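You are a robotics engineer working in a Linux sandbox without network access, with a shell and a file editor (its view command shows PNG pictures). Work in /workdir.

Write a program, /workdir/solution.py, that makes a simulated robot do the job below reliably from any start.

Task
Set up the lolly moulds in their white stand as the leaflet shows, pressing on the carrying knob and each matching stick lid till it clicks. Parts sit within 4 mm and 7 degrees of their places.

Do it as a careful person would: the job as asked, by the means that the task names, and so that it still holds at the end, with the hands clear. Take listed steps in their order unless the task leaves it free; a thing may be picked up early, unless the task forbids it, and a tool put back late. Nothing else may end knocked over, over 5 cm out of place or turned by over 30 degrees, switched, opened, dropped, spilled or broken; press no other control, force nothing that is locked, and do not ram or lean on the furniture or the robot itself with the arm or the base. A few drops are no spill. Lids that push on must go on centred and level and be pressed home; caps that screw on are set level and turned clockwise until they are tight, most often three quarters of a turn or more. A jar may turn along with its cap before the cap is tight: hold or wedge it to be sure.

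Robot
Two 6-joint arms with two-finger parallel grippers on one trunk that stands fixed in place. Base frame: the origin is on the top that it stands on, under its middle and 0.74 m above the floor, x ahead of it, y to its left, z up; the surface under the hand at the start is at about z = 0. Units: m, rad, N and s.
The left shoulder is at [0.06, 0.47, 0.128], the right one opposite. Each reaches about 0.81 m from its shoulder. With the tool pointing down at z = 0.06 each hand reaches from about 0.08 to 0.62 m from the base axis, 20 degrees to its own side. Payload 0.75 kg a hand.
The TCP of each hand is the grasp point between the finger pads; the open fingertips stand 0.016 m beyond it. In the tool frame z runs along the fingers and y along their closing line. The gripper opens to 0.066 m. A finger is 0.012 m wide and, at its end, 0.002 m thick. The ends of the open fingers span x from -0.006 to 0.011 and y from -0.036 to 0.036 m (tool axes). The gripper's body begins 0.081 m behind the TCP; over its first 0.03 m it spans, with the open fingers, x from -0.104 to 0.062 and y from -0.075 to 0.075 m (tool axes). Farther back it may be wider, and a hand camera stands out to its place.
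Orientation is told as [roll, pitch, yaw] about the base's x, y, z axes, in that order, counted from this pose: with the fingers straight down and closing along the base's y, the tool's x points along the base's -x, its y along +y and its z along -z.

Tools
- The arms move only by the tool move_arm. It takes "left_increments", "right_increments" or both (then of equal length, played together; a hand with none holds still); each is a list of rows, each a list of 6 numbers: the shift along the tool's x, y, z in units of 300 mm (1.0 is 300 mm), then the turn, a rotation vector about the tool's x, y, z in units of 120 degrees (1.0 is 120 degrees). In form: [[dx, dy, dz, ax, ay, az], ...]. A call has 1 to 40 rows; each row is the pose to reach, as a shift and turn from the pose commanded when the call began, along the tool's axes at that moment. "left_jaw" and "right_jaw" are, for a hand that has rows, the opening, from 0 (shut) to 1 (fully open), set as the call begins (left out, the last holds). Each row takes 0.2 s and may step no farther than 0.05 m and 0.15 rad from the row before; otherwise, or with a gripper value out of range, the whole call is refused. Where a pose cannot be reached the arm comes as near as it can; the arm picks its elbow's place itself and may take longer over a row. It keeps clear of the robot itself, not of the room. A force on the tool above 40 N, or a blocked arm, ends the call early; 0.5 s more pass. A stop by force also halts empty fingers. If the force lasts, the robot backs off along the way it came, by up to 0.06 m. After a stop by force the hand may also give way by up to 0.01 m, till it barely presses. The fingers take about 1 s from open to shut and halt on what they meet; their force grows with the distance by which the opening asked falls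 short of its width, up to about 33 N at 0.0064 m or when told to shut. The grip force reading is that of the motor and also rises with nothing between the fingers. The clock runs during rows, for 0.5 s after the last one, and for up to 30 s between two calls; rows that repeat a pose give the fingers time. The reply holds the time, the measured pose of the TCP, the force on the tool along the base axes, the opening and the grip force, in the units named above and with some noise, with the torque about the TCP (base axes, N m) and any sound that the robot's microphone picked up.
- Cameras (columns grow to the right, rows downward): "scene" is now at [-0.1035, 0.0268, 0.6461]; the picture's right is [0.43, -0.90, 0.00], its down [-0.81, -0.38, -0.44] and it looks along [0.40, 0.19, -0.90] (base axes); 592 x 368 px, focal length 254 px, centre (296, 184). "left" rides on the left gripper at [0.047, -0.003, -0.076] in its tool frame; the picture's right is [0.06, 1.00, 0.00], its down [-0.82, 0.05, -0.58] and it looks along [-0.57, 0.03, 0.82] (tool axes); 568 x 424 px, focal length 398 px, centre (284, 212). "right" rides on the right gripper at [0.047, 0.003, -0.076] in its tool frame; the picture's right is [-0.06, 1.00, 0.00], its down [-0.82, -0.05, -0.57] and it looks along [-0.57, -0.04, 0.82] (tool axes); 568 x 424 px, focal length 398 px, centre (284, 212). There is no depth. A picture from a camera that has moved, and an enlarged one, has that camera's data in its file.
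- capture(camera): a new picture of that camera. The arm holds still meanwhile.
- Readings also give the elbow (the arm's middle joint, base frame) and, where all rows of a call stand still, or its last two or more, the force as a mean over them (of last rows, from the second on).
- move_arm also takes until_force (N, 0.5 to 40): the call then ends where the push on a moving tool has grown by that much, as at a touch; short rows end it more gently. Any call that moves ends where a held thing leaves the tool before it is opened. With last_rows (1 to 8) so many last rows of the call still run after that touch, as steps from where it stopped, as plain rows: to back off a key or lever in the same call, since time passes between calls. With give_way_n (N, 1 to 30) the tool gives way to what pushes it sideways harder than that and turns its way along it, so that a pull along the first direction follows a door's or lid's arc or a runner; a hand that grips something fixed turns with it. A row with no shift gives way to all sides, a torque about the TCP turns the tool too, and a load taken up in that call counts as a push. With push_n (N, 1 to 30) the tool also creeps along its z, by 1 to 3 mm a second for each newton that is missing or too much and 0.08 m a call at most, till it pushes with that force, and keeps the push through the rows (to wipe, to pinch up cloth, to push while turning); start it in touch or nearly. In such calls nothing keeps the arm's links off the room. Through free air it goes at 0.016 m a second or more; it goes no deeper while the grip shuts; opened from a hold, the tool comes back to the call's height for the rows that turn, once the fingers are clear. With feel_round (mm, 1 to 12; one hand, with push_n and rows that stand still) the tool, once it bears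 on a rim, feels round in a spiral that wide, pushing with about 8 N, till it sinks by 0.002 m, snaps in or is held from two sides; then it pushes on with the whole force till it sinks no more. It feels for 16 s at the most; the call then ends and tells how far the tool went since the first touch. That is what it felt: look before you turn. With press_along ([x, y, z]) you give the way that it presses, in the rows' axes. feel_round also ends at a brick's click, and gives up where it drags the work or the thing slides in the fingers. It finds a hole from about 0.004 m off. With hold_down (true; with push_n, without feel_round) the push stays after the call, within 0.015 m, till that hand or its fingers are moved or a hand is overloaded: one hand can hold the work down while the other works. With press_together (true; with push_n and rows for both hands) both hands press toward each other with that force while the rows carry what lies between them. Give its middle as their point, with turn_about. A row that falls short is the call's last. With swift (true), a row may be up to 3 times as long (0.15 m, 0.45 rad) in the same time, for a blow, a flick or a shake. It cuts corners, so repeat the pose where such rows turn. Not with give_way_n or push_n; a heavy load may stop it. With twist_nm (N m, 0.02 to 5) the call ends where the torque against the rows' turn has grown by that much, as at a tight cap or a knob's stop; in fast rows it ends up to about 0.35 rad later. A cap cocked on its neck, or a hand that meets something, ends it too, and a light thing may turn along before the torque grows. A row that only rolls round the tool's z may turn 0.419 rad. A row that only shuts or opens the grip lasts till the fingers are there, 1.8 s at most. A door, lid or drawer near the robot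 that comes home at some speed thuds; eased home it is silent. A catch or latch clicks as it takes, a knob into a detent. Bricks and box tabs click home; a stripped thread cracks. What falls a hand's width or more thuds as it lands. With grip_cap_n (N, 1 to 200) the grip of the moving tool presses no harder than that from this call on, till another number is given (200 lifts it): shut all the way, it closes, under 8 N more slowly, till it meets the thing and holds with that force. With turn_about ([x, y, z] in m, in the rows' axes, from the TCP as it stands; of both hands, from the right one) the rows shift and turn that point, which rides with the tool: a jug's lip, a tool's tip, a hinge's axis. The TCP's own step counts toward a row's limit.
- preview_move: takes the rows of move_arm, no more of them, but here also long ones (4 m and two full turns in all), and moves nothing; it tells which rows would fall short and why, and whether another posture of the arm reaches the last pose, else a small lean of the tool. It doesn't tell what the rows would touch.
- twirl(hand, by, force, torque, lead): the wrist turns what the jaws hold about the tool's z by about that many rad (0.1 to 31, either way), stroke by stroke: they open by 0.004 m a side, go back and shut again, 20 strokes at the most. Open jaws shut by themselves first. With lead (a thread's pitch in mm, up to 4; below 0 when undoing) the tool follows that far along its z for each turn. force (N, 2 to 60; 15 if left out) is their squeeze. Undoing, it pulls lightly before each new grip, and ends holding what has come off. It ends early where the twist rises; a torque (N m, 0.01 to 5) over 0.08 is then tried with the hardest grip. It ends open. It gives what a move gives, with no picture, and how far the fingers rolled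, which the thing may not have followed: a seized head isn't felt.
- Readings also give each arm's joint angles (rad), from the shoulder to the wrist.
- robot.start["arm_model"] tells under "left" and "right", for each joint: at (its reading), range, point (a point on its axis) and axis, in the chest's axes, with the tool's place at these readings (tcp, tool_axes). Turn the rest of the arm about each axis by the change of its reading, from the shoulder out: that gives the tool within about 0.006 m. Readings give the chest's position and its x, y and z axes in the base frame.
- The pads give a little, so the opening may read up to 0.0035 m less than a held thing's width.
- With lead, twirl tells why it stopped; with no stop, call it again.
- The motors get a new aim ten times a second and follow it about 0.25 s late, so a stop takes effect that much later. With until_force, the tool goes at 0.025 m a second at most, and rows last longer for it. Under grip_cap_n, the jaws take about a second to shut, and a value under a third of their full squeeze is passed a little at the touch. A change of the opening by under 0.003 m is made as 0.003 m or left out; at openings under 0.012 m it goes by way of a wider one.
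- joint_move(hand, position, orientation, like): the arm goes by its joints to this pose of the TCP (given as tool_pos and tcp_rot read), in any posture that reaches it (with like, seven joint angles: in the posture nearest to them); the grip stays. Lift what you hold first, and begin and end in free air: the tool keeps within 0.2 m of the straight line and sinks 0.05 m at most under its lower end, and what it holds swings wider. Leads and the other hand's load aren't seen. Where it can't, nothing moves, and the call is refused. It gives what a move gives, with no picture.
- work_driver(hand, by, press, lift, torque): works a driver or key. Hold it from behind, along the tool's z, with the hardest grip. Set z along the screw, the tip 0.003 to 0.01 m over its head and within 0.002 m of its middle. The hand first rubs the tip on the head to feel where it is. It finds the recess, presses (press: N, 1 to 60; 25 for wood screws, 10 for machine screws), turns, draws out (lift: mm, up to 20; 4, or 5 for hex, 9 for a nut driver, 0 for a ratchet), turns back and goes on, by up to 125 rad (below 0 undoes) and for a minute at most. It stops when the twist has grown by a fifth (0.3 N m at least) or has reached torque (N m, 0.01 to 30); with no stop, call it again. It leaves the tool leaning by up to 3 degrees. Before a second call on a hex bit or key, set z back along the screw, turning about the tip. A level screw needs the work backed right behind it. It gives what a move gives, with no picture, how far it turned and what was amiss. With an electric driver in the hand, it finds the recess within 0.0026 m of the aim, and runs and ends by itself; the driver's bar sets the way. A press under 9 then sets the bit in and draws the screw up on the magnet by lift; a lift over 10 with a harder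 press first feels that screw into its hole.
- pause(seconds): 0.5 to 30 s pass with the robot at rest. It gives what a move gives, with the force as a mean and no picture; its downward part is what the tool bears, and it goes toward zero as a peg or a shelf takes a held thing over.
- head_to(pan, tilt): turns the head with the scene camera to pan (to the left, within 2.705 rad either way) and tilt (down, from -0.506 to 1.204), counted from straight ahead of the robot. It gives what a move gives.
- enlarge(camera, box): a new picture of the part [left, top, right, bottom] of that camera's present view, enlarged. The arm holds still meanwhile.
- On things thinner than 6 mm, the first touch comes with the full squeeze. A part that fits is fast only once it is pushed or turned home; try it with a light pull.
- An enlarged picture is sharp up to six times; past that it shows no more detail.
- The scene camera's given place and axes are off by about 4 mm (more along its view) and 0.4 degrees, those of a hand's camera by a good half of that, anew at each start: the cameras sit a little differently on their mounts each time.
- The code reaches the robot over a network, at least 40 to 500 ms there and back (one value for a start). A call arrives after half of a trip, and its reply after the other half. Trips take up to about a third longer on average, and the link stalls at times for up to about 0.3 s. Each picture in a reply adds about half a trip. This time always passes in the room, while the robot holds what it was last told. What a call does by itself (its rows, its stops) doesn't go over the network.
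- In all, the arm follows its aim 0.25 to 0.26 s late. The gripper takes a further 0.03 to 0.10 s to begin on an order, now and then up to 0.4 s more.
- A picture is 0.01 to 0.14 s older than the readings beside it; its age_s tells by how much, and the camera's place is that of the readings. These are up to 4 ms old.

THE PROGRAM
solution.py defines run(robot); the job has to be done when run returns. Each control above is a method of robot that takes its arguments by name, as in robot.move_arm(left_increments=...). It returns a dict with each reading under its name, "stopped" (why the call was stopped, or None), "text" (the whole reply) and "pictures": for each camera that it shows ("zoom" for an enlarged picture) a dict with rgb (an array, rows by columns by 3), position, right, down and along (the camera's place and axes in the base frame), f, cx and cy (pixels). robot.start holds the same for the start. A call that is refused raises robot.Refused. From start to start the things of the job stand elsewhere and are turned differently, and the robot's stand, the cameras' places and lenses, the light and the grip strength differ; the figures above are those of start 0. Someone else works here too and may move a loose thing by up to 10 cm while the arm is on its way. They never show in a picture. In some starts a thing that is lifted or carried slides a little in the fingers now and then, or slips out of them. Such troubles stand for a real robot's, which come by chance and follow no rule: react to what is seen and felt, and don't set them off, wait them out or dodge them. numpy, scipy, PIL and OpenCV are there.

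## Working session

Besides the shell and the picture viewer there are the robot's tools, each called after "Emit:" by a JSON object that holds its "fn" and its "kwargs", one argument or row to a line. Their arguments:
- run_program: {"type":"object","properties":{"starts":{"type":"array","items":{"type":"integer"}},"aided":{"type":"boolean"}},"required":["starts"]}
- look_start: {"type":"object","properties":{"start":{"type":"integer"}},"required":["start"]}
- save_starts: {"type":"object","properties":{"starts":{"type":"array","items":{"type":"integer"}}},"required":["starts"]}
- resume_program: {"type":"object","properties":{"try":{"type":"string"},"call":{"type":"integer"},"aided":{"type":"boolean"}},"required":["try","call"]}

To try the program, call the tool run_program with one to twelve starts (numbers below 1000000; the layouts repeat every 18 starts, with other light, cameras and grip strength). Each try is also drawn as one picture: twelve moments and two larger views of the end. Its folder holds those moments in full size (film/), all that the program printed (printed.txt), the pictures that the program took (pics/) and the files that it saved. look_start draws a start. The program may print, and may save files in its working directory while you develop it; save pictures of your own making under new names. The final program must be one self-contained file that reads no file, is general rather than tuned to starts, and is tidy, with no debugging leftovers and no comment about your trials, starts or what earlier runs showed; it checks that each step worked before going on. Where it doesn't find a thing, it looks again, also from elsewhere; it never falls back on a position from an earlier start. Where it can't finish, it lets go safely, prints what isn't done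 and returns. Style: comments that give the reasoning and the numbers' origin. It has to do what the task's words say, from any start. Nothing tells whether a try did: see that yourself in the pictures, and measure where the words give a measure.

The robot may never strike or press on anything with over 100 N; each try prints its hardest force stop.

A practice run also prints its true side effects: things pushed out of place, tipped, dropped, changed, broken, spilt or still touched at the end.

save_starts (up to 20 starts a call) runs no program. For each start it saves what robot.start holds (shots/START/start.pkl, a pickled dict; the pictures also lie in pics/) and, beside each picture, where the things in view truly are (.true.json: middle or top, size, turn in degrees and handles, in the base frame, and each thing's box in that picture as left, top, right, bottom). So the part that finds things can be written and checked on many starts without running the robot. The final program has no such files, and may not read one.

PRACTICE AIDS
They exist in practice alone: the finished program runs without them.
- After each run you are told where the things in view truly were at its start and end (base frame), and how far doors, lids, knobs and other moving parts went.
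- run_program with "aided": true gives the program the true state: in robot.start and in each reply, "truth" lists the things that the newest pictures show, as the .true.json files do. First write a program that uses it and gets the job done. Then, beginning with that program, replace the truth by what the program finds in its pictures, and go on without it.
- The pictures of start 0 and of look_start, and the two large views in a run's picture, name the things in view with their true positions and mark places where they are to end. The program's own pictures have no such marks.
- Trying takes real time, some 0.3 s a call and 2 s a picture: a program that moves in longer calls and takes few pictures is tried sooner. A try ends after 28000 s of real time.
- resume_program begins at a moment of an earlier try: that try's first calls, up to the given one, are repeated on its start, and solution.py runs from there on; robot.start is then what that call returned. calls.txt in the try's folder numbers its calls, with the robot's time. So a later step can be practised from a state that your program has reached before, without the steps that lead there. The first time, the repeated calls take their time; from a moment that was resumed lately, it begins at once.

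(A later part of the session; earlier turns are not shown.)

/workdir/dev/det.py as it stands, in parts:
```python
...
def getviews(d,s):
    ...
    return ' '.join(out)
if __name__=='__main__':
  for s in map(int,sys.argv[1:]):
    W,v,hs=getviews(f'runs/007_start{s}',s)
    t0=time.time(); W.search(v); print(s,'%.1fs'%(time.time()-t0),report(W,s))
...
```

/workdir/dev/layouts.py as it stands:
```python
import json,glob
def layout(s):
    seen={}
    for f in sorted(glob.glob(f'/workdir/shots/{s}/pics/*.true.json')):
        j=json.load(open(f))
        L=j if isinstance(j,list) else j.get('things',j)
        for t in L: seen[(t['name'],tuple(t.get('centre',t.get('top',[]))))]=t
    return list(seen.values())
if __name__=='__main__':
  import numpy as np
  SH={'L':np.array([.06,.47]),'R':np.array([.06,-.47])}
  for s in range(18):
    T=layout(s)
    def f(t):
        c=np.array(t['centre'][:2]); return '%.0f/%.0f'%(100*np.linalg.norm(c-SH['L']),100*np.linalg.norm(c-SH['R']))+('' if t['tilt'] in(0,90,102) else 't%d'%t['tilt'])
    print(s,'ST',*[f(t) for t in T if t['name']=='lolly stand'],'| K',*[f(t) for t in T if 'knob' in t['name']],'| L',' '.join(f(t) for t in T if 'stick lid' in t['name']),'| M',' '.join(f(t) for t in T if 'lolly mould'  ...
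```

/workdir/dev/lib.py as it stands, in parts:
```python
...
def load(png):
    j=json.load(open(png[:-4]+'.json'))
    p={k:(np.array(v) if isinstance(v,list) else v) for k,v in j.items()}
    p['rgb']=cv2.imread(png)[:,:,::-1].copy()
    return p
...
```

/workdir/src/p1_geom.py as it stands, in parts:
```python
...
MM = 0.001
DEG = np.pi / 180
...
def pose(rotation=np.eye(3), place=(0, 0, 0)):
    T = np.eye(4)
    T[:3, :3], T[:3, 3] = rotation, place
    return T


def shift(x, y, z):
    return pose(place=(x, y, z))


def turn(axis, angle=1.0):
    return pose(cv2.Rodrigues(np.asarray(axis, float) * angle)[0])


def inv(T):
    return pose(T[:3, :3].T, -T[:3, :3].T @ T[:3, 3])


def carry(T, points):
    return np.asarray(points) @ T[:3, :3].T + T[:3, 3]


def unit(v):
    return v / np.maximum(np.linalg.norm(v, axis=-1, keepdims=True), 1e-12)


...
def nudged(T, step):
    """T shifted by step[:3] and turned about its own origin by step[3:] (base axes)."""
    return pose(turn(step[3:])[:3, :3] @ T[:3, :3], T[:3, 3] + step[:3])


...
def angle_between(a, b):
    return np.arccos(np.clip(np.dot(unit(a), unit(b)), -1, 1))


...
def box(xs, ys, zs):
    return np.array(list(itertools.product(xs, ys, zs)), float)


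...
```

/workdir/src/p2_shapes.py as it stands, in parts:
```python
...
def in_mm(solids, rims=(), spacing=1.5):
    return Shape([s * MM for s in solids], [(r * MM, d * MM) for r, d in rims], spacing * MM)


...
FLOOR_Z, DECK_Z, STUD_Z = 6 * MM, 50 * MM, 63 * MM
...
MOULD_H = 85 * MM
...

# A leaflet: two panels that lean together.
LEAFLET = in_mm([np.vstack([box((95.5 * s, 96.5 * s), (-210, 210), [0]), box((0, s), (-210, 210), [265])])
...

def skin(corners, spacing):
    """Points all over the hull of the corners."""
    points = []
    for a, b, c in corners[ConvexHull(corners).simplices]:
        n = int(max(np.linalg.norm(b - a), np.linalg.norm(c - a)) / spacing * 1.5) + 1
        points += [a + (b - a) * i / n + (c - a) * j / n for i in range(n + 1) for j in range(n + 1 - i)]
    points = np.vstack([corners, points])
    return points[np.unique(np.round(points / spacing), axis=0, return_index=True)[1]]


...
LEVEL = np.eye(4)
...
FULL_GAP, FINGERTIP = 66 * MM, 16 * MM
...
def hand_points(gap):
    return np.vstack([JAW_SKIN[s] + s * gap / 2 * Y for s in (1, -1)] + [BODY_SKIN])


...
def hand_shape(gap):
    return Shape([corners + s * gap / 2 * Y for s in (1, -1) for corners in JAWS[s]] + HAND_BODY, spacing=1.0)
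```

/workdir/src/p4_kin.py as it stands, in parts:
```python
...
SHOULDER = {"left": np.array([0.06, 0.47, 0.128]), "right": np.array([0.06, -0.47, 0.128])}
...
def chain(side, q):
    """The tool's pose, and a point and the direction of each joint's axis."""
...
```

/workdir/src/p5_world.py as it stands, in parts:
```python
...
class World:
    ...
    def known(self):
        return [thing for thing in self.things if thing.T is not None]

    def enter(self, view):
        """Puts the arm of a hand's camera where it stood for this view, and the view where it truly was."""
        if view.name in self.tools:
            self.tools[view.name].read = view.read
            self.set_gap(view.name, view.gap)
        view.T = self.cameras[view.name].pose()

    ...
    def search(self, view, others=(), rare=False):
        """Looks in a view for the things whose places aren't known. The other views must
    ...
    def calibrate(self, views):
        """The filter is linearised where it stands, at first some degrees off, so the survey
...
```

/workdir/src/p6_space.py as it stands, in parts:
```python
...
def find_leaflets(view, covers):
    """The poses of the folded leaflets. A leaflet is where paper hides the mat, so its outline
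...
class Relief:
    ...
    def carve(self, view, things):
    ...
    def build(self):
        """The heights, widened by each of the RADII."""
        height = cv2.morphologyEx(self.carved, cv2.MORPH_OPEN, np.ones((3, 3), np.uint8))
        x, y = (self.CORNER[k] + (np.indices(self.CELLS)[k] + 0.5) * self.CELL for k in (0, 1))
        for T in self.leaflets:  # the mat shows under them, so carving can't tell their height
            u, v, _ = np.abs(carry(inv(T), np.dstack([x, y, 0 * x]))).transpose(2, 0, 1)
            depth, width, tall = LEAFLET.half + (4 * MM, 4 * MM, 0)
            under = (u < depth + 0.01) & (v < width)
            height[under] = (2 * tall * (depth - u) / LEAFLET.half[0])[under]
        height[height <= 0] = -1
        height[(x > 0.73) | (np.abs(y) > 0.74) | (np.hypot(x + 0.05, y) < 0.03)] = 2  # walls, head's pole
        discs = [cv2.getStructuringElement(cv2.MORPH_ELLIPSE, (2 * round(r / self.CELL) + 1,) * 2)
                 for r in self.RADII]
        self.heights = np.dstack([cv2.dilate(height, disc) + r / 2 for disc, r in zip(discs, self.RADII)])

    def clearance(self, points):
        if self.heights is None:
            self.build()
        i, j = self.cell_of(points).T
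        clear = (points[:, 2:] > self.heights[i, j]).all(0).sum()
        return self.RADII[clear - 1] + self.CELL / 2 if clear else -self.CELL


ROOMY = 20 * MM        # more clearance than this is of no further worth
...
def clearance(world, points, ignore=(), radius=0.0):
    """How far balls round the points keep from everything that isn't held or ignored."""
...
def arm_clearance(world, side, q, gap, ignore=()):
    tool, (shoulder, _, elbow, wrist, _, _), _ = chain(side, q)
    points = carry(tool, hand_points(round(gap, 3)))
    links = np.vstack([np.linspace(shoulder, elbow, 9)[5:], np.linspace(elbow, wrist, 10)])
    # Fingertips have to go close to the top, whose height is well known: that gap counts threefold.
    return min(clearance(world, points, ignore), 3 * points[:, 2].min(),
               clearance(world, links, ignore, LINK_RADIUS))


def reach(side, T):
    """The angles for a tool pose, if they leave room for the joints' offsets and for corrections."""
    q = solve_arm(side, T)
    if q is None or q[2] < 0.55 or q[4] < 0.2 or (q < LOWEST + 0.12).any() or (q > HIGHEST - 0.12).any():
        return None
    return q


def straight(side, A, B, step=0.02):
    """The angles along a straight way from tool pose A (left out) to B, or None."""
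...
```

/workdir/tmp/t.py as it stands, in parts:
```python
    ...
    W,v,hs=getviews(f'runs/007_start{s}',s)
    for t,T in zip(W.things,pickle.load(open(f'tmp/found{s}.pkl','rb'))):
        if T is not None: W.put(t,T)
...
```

View /workdir/tmp/a.png

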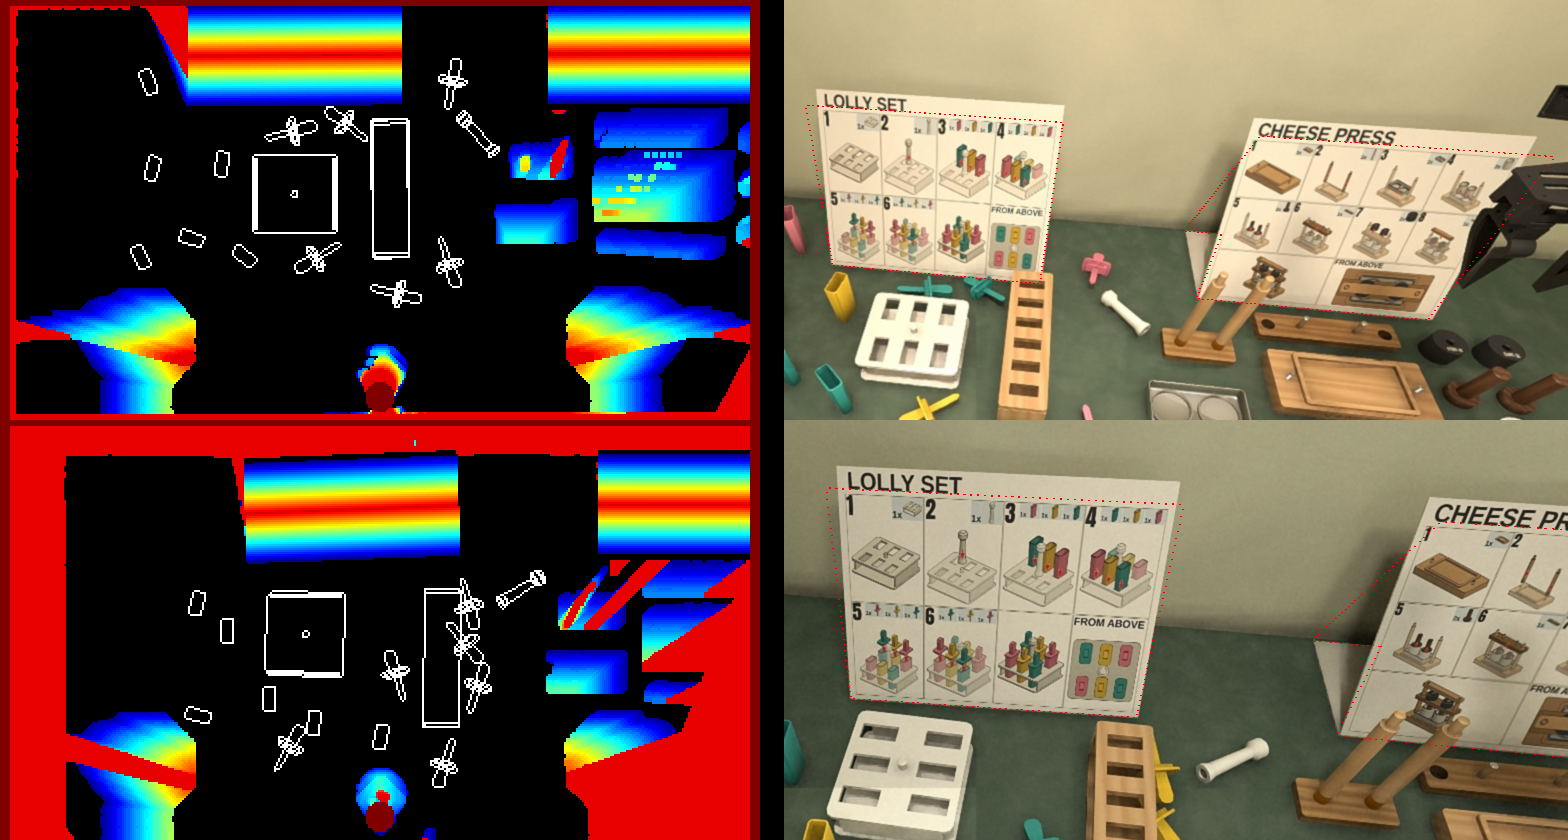

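```bash
cd /workdir && python3 - <<'E'
s=open('src/p2_shapes.py').read()
a=s.index("# A leaflet: two"); b=s.index("\n\ndef skin(")
s=s[:a]+'''# A leaflet: an A3 sheet that leans back on a steeper prop. Its section, x away from the reader:
LEAFLET_SECTION = np.array([(-96.5, 0), (38.5, 265), (96.5, 0)])
LEAFLET = in_mm([np.vstack([box((x - 0.5, x + 0.5), (-210, 210), [z]) for x, z in LEAFLET_SECTION[k:k + 2]])
                 for k in (0, 1)], spacing=8)
'''+s[b:]
open('src/p2_shapes.py','w').write(s)
s=open('src/p6_space.py').read()
a=s.index("        for T in self.leaflets:"); b=s.index("        discs = [")
s=s[:a]+'''        # Where no mat shows at the back and sides, there may be a wall.
        height[(height >= self.TALLEST) & ((x > 0.62) | (y > 0.6)) | (x > 0.73) | (np.abs(y) > 0.74)] = 2
        for T in self.leaflets:  # the mat shows under them, so carving can't tell their height
            u, v, _ = carry(inv(T), np.dstack([x, y, 0 * x])).transpose(2, 0, 1)
            under = (np.abs(u) < LEAFLET.half[0] + 0.015) & (np.abs(v) < LEAFLET.half[1] + 4 * MM)
            height[under] = np.interp(u + 3 * MM, *(LEAFLET_SECTION.T * MM))[under]
        for shoulder in SHOULDER.values():  # an arm hides the mat round its own foot
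            away = np.hypot(x - shoulder[0], y - shoulder[1])
            height = np.where(away < 0.06, 0.16, np.where(away < 0.2, np.minimum(height, 0.025), height))
        height[np.hypot(x + 0.05, y) < 0.03] = 2  # the head's pole
        height[height <= 0] = -1
'''+s[b:]
s=s.replace("np.linspace(shoulder, elbow, 9)[5:]","np.linspace(shoulder, elbow, 9)[6:]")
open('src/p6_space.py','w').write(s)
E
cat > src/p7_plan.py <<'E'


# --------------------------------------------------------------------------------------
# Planning: which hand takes a part where, whether it changes hands, and how it goes in
# --------------------------------------------------------------------------------------

OTHER = {"left": "right", "right": "left"}
LEAST_ROOM = 2 * MM
LOOK_BACK, HAND_BACK = 0.09, 0.07  # how far back along the fingers a pick and a handover begin


class Grip:
    """G: the tool's pose in the part's axes. width: of the part between the pads. final: the
    fingers hold the part's upper end, so that it can go in. plain: square to the part."""

    def __init__(self, G, width, cost, final, plain=False):
        self.G, self.width, self.cost, self.final, self.plain = G, width, cost, final, plain

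    def gap(self, spare=24 * MM):
        return round(min(self.width + spare, FULL_GAP), 3)


def grips_at(point, closing, width, depth, slants, cost=0.0, final=False):
    """Grips on a point of a part (mm), with the fingertips reaching depth past it. A slant is the
    angle about the closing line from the approach that comes down the part's own axis."""
    found = []
    for slant, flip in itertools.product(slants, (1, -1)):
        z = turn(closing, slant * DEG)[:3, :3] @ -Z
        R = np.c_[np.cross(flip * closing, z), flip * closing, z]
        # The middle of the pads lies 2 mm off the tool's axis, towards the camera.
        G = pose(R, np.array(point) * MM - R @ (2 * MM, 0, FINGERTIP - depth * MM))
        skew = abs((slant + 45) % 90 - 45)
        found.append(Grip(G, width * MM, cost + skew / 45, final and abs(slant) <= 45, skew == 0))
    return found


ALONG = range(-45, 46, 15)
ACROSS = [sign * 90 + slant for sign in (1, -1) for slant in ALONG]
GRIPS = {
    lid_kind: grips_at((0, 0, 19), X, 11.4, 12, ALONG, final=True)                 # the handle's faces
    + grips_at((0, 0, 24), Y, 19.5, 12, ALONG, 0.6, final=True)                    # its edges
    + grips_at((0, 0, 26), Y, 20, 6, ACROSS, 0.6)
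    + grips_at((0, 0, -27), Y, 10.6, 10, ACROSS) + grips_at((0, 0, -42), Y, 10.6, 10, ACROSS, 0.5)
    + grips_at((0, 0, 1.7), Y, 54, 9, (-105, -90, -75, 75, 90, 105), 1.5),         # the plate's ends
    mould_kind: sum((grips_at((0, y, 77), X, 24, 12, ALONG, abs(y) / 30, final=True) for y in (0, -9, 9)), [])
    + grips_at((0, 0, 77), Y, 48, 12, ALONG, 0.4, final=True)
    + grips_at((0, 0, 25), X, 21.5, 12, ACROSS, 0.5) + grips_at((0, 0, 25), Y, 46, 6, ACROSS, 0.5)
    + grips_at((0, 0, 60), X, 23, 12, ACROSS, 0.8) + grips_at((0, 0, 60), Y, 47, 6, ACROSS, 0.8),
    knob_kind: grips_at((0, 0, 92), Y, 28, 10, ALONG, final=True)                  # the head
    + grips_at((0, 0, 38), Y, 18.5, 9, ACROSS) + grips_at((0, 0, 24), Y, 19.5, 9, ACROSS, 0.4)
    + grips_at((0, 0, 68), Y, 16.7, 9, ACROSS, 0.8),
}


def spins(part):
    """The turns about its own axis that leave a part looking the same."""
    return [turn(Z, angle) for angle in np.arange(0, 2 * np.pi, np.pi / (6 if part.kind is knob_kind else 1))]


def strain(q):
    """The cost of a posture: a stretched arm sags and sticks most, and limits leave no room."""
    return 3 * max(0, 0.95 - q[2]) + 2 * max(0, abs(q[5]) - 2.6) + 0.2 * abs(q[3])


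def tightness(room):
    return 5 * max(0, 1 - room / (12 * MM)) ** 2


def back(T, distance):
    return T @ shift(0, 0, -distance)


class Step:
    """One step of a plan: the hand 'side' picks, takes over or puts in, with this grip."""

    def __init__(self, action, side, grip, cost, **details):
        self.action, self.side, self.grip, self.cost = action, side, grip, cost
        self.__dict__.update(details)


def way_out(world, part, side, T, gap):
    """Tool poses that lead the part from the grasp T to free air, or None. A standing part
    rises straight; one that lies under something is first drawn out sideways."""
    held = carry(inv(T) @ part.pose(), part.kind.skin)
    if part.pose()[2, 2] > 0.8:
        ways = [[shift(0, 0, 0.075 if part.kind is lid_kind else 0.03) @ T]]
    else:
        ways = [[]] + [[nudged(T, np.r_[far * np.cos(a), far * np.sin(a), rise, 0, 0, yaw * DEG])]
                       for far, yaw in ((0.012, 0), (0.025, 0), (0.012, 30), (0.012, -30), (0.04, 0), (0.025, 30),
                                        (0.025, -30), (0.06, 0), (0.02, 60), (0.02, -60))
                       for rise in (0.01, 0.025) for a in np.arange(8) * np.pi / 4]
    ignore = (part, world.holder) if part.pose()[2, 2] > 0.8 else (part,)
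    least = min(clearance(world, carry(T, held), ignore) - 1 * MM, 2 * MM)
    for way in ways:
        way = way + [back((way or [T])[-1], 0.05 if part.pose()[2, 2] > 0.8 else LOOK_BACK)]
        legs = [straight(side, A, B, 0.012) for A, B in zip([T] + way, way)]
        if all(legs):
            stops = sum(legs, [])
            if (all(clearance(world, carry(chain(side, q)[0], held), ignore) > least for q in stops)
                    and all(arm_clearance(world, side, q, gap, (part,)) > LEAST_ROOM / 2 for q in stops[::2])):
                return way
    return None


def pick_choices(part):
    """Picks that an arm can reach, unchecked. The hand may lean a little about the axis of a
    lying part, which then rolls to suit the pads."""
    P = part.pose()
    lies = P[2, 2] < 0.8
    turned = [LEVEL]
    if part.kind is knob_kind:
        turned = [turn(Z, np.arctan2(P[2, 1], P[2, 0]))] if lies else spins(part)
    for grip, spin, side in itertools.product(GRIPS[part.kind], turned, SHOULDER):
        for lean in (0, -12, 12, -24, 24, -36, 36) if lies and grip.width < 0.03 else (0,):
            T = P @ spin @ turn(Z, lean * DEG) @ grip.G
            slant = angle_between(T[:3, 2], -Z)
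            q = reach(side, T) if slant < 62 * DEG else None
            if q is not None:
                lean_cost = abs(lean) / (40 if part.kind is knob_kind else 15)
                yield Step("pick", side, grip, grip.cost + strain(q) + slant + lean_cost,
                           G=inv(P) @ T, rolled=turn(Z, -lean * DEG) @ inv(spin) @ inv(P) @ T)


def check_pick(world, part, step):
    """Adds the cost of the surroundings to a pick; False if they rule it out."""
    T = part.pose() @ step.G
    way, q = straight(step.side, T, back(T, LOOK_BACK), 0.023), reach(step.side, T)
    if way is None or arm_clearance(world, step.side, way[-1], FULL_GAP) < 3 * LEAST_ROOM:
        return False
    best = None
    for spare, cost in ((24 * MM, 0), (14 * MM, 0.7)):
        gap = step.grip.gap(spare)
        room = arm_clearance(world, step.side, q, gap, (part,))
        if room > LEAST_ROOM and part.shape.clearance(part.pose(), carry(T, hand_points(gap)), ROOMY) > LEAST_ROOM:
            room = min([room] + [arm_clearance(world, step.side, p, gap, (part,)) for p in way[:-1]])
            if room > LEAST_ROOM and (best is None or cost + tightness(room) < best[0]):
                best = cost + tightness(room), gap
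            if room > 12 * MM:
                break
    if best is None:
        return False
    step.gap, step.out = best[1], way_out(world, part, step.side, T, step.grip.width)
    if step.out is None:
        return False
    step.cost += best[0] + 0.5 * len(step.out)
    return True


# How far above its seat a part hovers with its lower end 15 to 25 mm over the opening.
HOVER = {knob_kind: 0.035, mould_kind: 0.064, lid_kind: 0.072}


def put_in(world, part, side, grip, seat):
    """The best way to put the part in with this grip, or None."""
    best = None
    for spin in spins(part) if grip.final else ():
        # Beside the knob there may be no room to follow a mould right down; it then slides the rest.
        for short in (0, 0.012, 0.024) if part.kind is mould_kind else (0,):
            T = shift(0, 0, short) @ seat @ spin @ grip.G
            q = reach(side, T)
            if q is None or (best and strain(q) + 100 * short >= best.cost - grip.cost):
                continue
            ways = [straight(side, T, shift(0, 0, HOVER[part.kind] - short) @ T), straight(side, T, back(T, 0.06))]
            if None in ways:
                continue
            room = min(arm_clearance(world, side, p, grip.gap(14 * MM), (part,)) for p in [q] + sum(ways, []))
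            cost = grip.cost + strain(ways[0][-1]) + 100 * short + tightness(room) + angle_between(T[:3, 2], -Z)
            if room > 1.5 * LEAST_ROOM and (best is None or cost < best.cost):
                best = Step("put", side, grip, cost, spin=spin, short=short)
    return best


def hands_clear(giver, taker):
    """Can the taker come in and the giver leave, the part being where both grips have it?"""
    for a, b in ((giver, taker), (taker, giver)):
        shape, points = hand_shape(a.gap()), hand_points(b.gap())
        if any(shape.clearance(a.G, carry(back(b.G, away), points), ROOMY) < 8 * MM for away in (0, 0.03, HAND_BACK)):
            return False
    return True


def meeting(world, part, side, giver, taker):
    """The best pose of the part for the hand 'side' to take it over, with its cost, or None.
    The two hands come down on it from their own sides, about equally steeply."""
    grips = {side: taker, OTHER[side]: giver}
    left, right = grips["left"].G[:3, 2], grips["right"].G[:3, 2]
    if not 55 * DEG < angle_between(left, right) < 150 * DEG or not hands_clear(giver, taker):
        return None
    down, across = unit(left + right), unit(right - left)
    level = pose(np.array([np.cross(across, -down), across, -down]))
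    middle = (giver.G[:3, 3] + taker.G[:3, 3]) / 2
    options = []
    for (x, z), pitch, yaw in itertools.product(((0.27, 0.19), (0.2, 0.19), (0.27, 0.25)), (0, -20, 20), (0, 20, -20)):
        P = shift(x, 0, z) @ turn(Z, yaw * DEG) @ turn(Y, pitch * DEG) @ level @ shift(*-middle)
        qs = {hand: reach(hand, P @ grips[hand].G) for hand in grips}
        if all(q is not None for q in qs.values()):
            options.append((sum(map(strain, qs.values())) + z + (abs(pitch) + abs(yaw)) / 100, P, qs))
    for cost, P, qs in sorted(options, key=lambda option: option[0]):
        ways = {hand: straight(hand, P @ grip.G, back(P @ grip.G, HAND_BACK)) for hand, grip in grips.items()}
        if (all(ways.values()) and clearance(world, carry(P, part.kind.skin), (part,)) >= ROOMY
                and all(arm_clearance(world, hand, q, FULL_GAP, (part,)) > 0.015
                        for hand in grips for q in (qs[hand], ways[hand][-1]))):
            return cost, P
    return None


HANDOVER_COST = 3.0


def plan(world, part, seat, held=None, shun=()):
    """The cheapest steps from where the part lies, or from held = (side, grip), to its seat;
    None if there are none. It is an A* search in which the dear checks are made last."""
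    endings = {(side, grip): put_in(world, part, side, grip, seat) for side in SHOULDER for grip in GRIPS[part.kind]}
    if held:
        endings[held] = put_in(world, part, *held, seat)
    cheapest = {side: min((step.cost for step in endings.values() if step and step.side == side), default=np.inf)
                for side in SHOULDER}
    queue, count, done = [], itertools.count(), set()

    def offer(spent, steps, checked):
        last = steps[-1]
        ending = endings[last.side, last.grip]
        to_come = 0 if last.action == "put" else min(
            ending.cost if ending else np.inf, HANDOVER_COST + cheapest[OTHER[last.side]],
            2 * HANDOVER_COST + cheapest[last.side])
        if to_come < np.inf:
            heapq.heappush(queue, (spent + last.cost + to_come, next(count), spent, steps, checked))

    for step in [Step("hold", *held, 0)] if held else pick_choices(part):
        step.cost += sum(2.0 for G in shun if step.action == "pick" and np.allclose(G, step.grip.G))
        offer(0, [step], step.action == "hold")
    while queue and next(count) < 40000:
        _, _, spent, steps, checked = heapq.heappop(queue)
        last = steps[-1]
        if last.action == "put":
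            return steps
        if (last.side, last.grip) in done:
            continue
        if not checked:
            if last.action == "pick":
                checked = check_pick(world, part, last)
            elif found := meeting(world, part, last.side, steps[-2].grip, last.turned):
                checked, last.cost, last.place = True, last.cost + found[0], found[1]
            if checked:
                offer(spent, steps, True)
            continue
        done.add((last.side, last.grip))
        spent += last.cost
        if endings[last.side, last.grip]:
            offer(spent, steps + [endings[last.side, last.grip]], True)
        side = OTHER[last.side]
        for grip in GRIPS[part.kind] if len(steps) < 4 else ():
            if ((endings[side, grip] or grip.plain) and (side, grip) not in done
                    and np.linalg.norm(grip.G[:3, 3] - last.grip.G[:3, 3]) > 0.02):
                for spin in spins(part)[::3 if part.kind is knob_kind else 1]:
                    turned = Grip(spin @ grip.G, grip.width, grip.cost, grip.final)
                    offer(spent, steps + [Step("take", side, grip, HANDOVER_COST + grip.cost, turned=turned)], False)
    return None


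COLOURS = ("teal", "yellow", "pink")


def seats(far_row):
    """The leaflet's steps, each a list of (kind, colour, pose in the stand's axes). Seen from
    above, the colours run one way in one row and back in the other."""
    rows = [[(colour, shift(50 * MM * column * row, 43 * MM * row, FLOOR_Z))
             for column, colour in zip((-1, 0, 1), COLOURS)] for row in (far_row, -far_row)]
    return ([[(knob_kind, "white", shift(0, 0, DECK_Z))]]
            + [[(mould_kind, colour, T) for colour, T in row] for row in rows]
            + [[(lid_kind, colour, T @ shift(0, 0, MOULD_H)) for colour, T in row] for row in rows])
E
cat > dev/plantest.py <<'E'
import sys; sys.path[:0]=['dev']
from det import *
def desc(st):
    g=st.grip; G=g.G; p=carry(G,[0.002,0,0.006])*1000
    return f"{st.action[0:2]}{st.side[0].upper()}(z{p[2]:.0f} w{g.width*1000:.0f} a{angle_between(G[:3,2],-Z)/DEG:.0f} c{st.cost:.1f}"+(f" out{len(st.out)}" if st.action=='pick' and len(st.out)>1 else '')+(f" s{st.short*1000:.0f}" if st.action=='put' and st.short else '')+')'
if __name__=='__main__':
  for s in map(int,sys.argv[1:]):
    W,v,hs=getviews(f'runs/007_start{s}',s)
    for t,T in zip(W.things,pickle.load(open(f'tmp/found{s}.pkl','rb'))):
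        if T is not None: W.put(t,T)
    W.calibrate([v]+hs)
    for h in hs: W.search(h,[v]+hs)
    W.enter(v); W.relief.leaflets=find_leaflets(v,W.known())
    for h in [v]+hs: W.enter(h); W.relief.carve(h,W.known())
    S=W.stand.pose(); far=1 if (S[:3,1]@(S[:3,3]-SHOULDER['left']))>0 else -1
    print('START',s)
    for group in seats(far):
        group.sort(key=lambda g:-np.linalg.norm((S@g[2])[:3,3]-SHOULDER['left']))
        for kind,col,T in group:
            best=None; t0=time.time()
            for part in [t for t in W.known() if t.kind is kind and t.colour==col and t.carrier is None]:
                p=plan(W,part,S@T)
                if p and (best is None or sum(x.cost for x in p)<best[0]): best=(sum(x.cost for x in p),part,p)
            if best is None: print('  NONE',kind.name,col,'%.1fs'%(time.time()-t0)); continue
            if best[0]>(2 if kind is mould_kind else 6.5) or time.time()-t0>4: print('  ',best[1],'%.1fs'%(time.time()-t0),*map(desc,best[2]))
            W.put(best[1],S@T,W.stand)
E
(timeout 550 python3 dev/plantest.py 0 1 4 > tmp/o1 2>&1 & timeout 550 python3 dev/plantest.py 6 8 > tmp/o2 2>&1; wait); cat tmp/o1 tmp/o2
```

```text
START 0
  NONE knob white 2.5s
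  NONE lid yellow 1.4s
START 1
   pink mould 5.0s piR(z75 w24 a15 c1.9 out2) puR(z75 w24 a15 c0.6)
   yellow mould 7.5s piR(z75 w24 a0 c1.0 out2) puR(z75 w24 a0 c1.2)
   teal mould 7.7s piL(z75 w24 a0 c1.3 out2) puL(z75 w24 a0 c1.5)
   teal mould 2.5s piR(z75 w24 a15 c2.5 out2) puR(z75 w24 a15 c0.9)
   yellow mould 5.0s piL(z75 w24 a0 c1.0 out2) puL(z75 w24 a0 c1.6)
   pink mould 6.1s piL(z75 w24 a0 c1.3 out2) puL(z75 w24 a0 c1.5)
   pink lid 3.9s piL(z-27 w11 a75 c4.9) taR(z17 w11 a0 c3.3) puR(z17 w11 a0 c0.9)
   yellow lid 5.1s piR(z-27 w11 a105 c0.9) taL(z17 w11 a15 c3.9) puL(z17 w11 a15 c4.1)
   teal lid 1.6s piL(z-27 w11 a105 c3.2) taR(z17 w11 a0 c3.5) puR(z17 w11 a0 c0.9)
   yellow lid 1.8s piR(z-27 w11 a90 c2.9) taL(z17 w11 a0 c3.5) puL(z17 w11 a0 c1.8)
START 4
   pink mould 3.8s piL(z75 w24 a0 c1.3 out2) puL(z75 w24 a0 c1.0)
   yellow mould 4.8s piL(z75 w24 a0 c1.0 out2) puL(z75 w24 a0 c1.2)
   teal mould 4.2s piL(z75 w24 a0 c1.3 out2) puL(z75 w24 a0 c1.5)
   teal mould 1.9s piL(z75 w24 a15 c1.6 out2) puL(z75 w24 a15 c0.6)
   yellow mould 2.9s piL(z75 w24 a0 c1.0 out2) puL(z75 w24 a0 c1.2)
   pink mould 2.6s piL(z75 w48 a15 c2.1 out2) puL(z75 w48 a15 c1.0)
   teal lid 2.9s piL(z-27 w11 a135 c5.9) taR(z2 w54 a90 c5.3) taL(z17 w11 a0 c3.4) puL(z17 w11 a0 c0.9)
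  NONE lid teal 1.1s
   yellow lid 1.2s piR(z-27 w11 a105 c2.8) taL(z17 w11 a0 c3.5) puL(z17 w11 a0 c0.9)
START 6
   teal mould 7.1s piL(z28 w46 a45 c3.4 out2) taR(z75 w48 a30 c4.4) puR(z75 w48 a30 c1.9)
   yellow mould 6.5s piL(z75 w24 a0 c1.0 out2) puL(z75 w24 a0 c1.8)
   pink mould 7.1s piL(z75 w24 a0 c1.3 out2) puL(z75 w24 a0 c1.5)
   pink mould 1.4s piL(z75 w24 a15 c1.6 out2) puL(z75 w24 a15 c1.6)
   yellow mould 2.8s piL(z75 w24 a0 c1.0 out2) puL(z75 w24 a0 c1.2)
   teal mould 3.2s piL(z75 w24 a0 c1.3 out2) puL(z75 w24 a0 c1.5)
   teal lid 2.7s piR(z-27 w11 a90 c0.9) taL(z22 w20 a15 c4.3) puL(z22 w20 a15 c3.2)
   pink lid 1.8s piR(z1 w54 a105 c3.1 out2) taL(z22 w20 a15 c4.3) puL(z22 w20 a15 c2.3)
   teal lid 1.2s piR(z-27 w11 a90 c3.1) taL(z17 w11 a0 c3.4) puL(z17 w11 a0 c0.9)
START 8
   teal mould 3.7s piL(z75 w24 a15 c1.6 out2) puL(z75 w24 a15 c0.6)
   yellow mould 4.9s piL(z75 w24 a0 c1.0 out2) puL(z75 w24 a0 c1.2)
   pink mould 5.7s piL(z75 w24 a0 c1.0 out2) puL(z75 w24 a0 c1.6)
   pink mould 1.7s piL(z75 w24 a15 c1.6 out2) puL(z75 w24 a15 c0.6)
   yellow mould 3.4s piL(z75 w24 a0 c1.0 out2) puL(z75 w24 a0 c1.2)
   teal mould 3.7s piL(z75 w24 a0 c1.0 out2) puL(z75 w24 a0 c1.6)
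  NONE lid yellow 2.7s
   pink lid 1.4s piR(z-27 w11 a90 c3.2) taL(z17 w11 a0 c3.4) puL(z17 w11 a0 c0.9)
  NONE lid yellow 2.3s
   teal lid 1.6s piR(z-27 w11 a90 c3.5) taL(z17 w11 a0 c3.4) puL(z17 w11 a0 c0.9)
```

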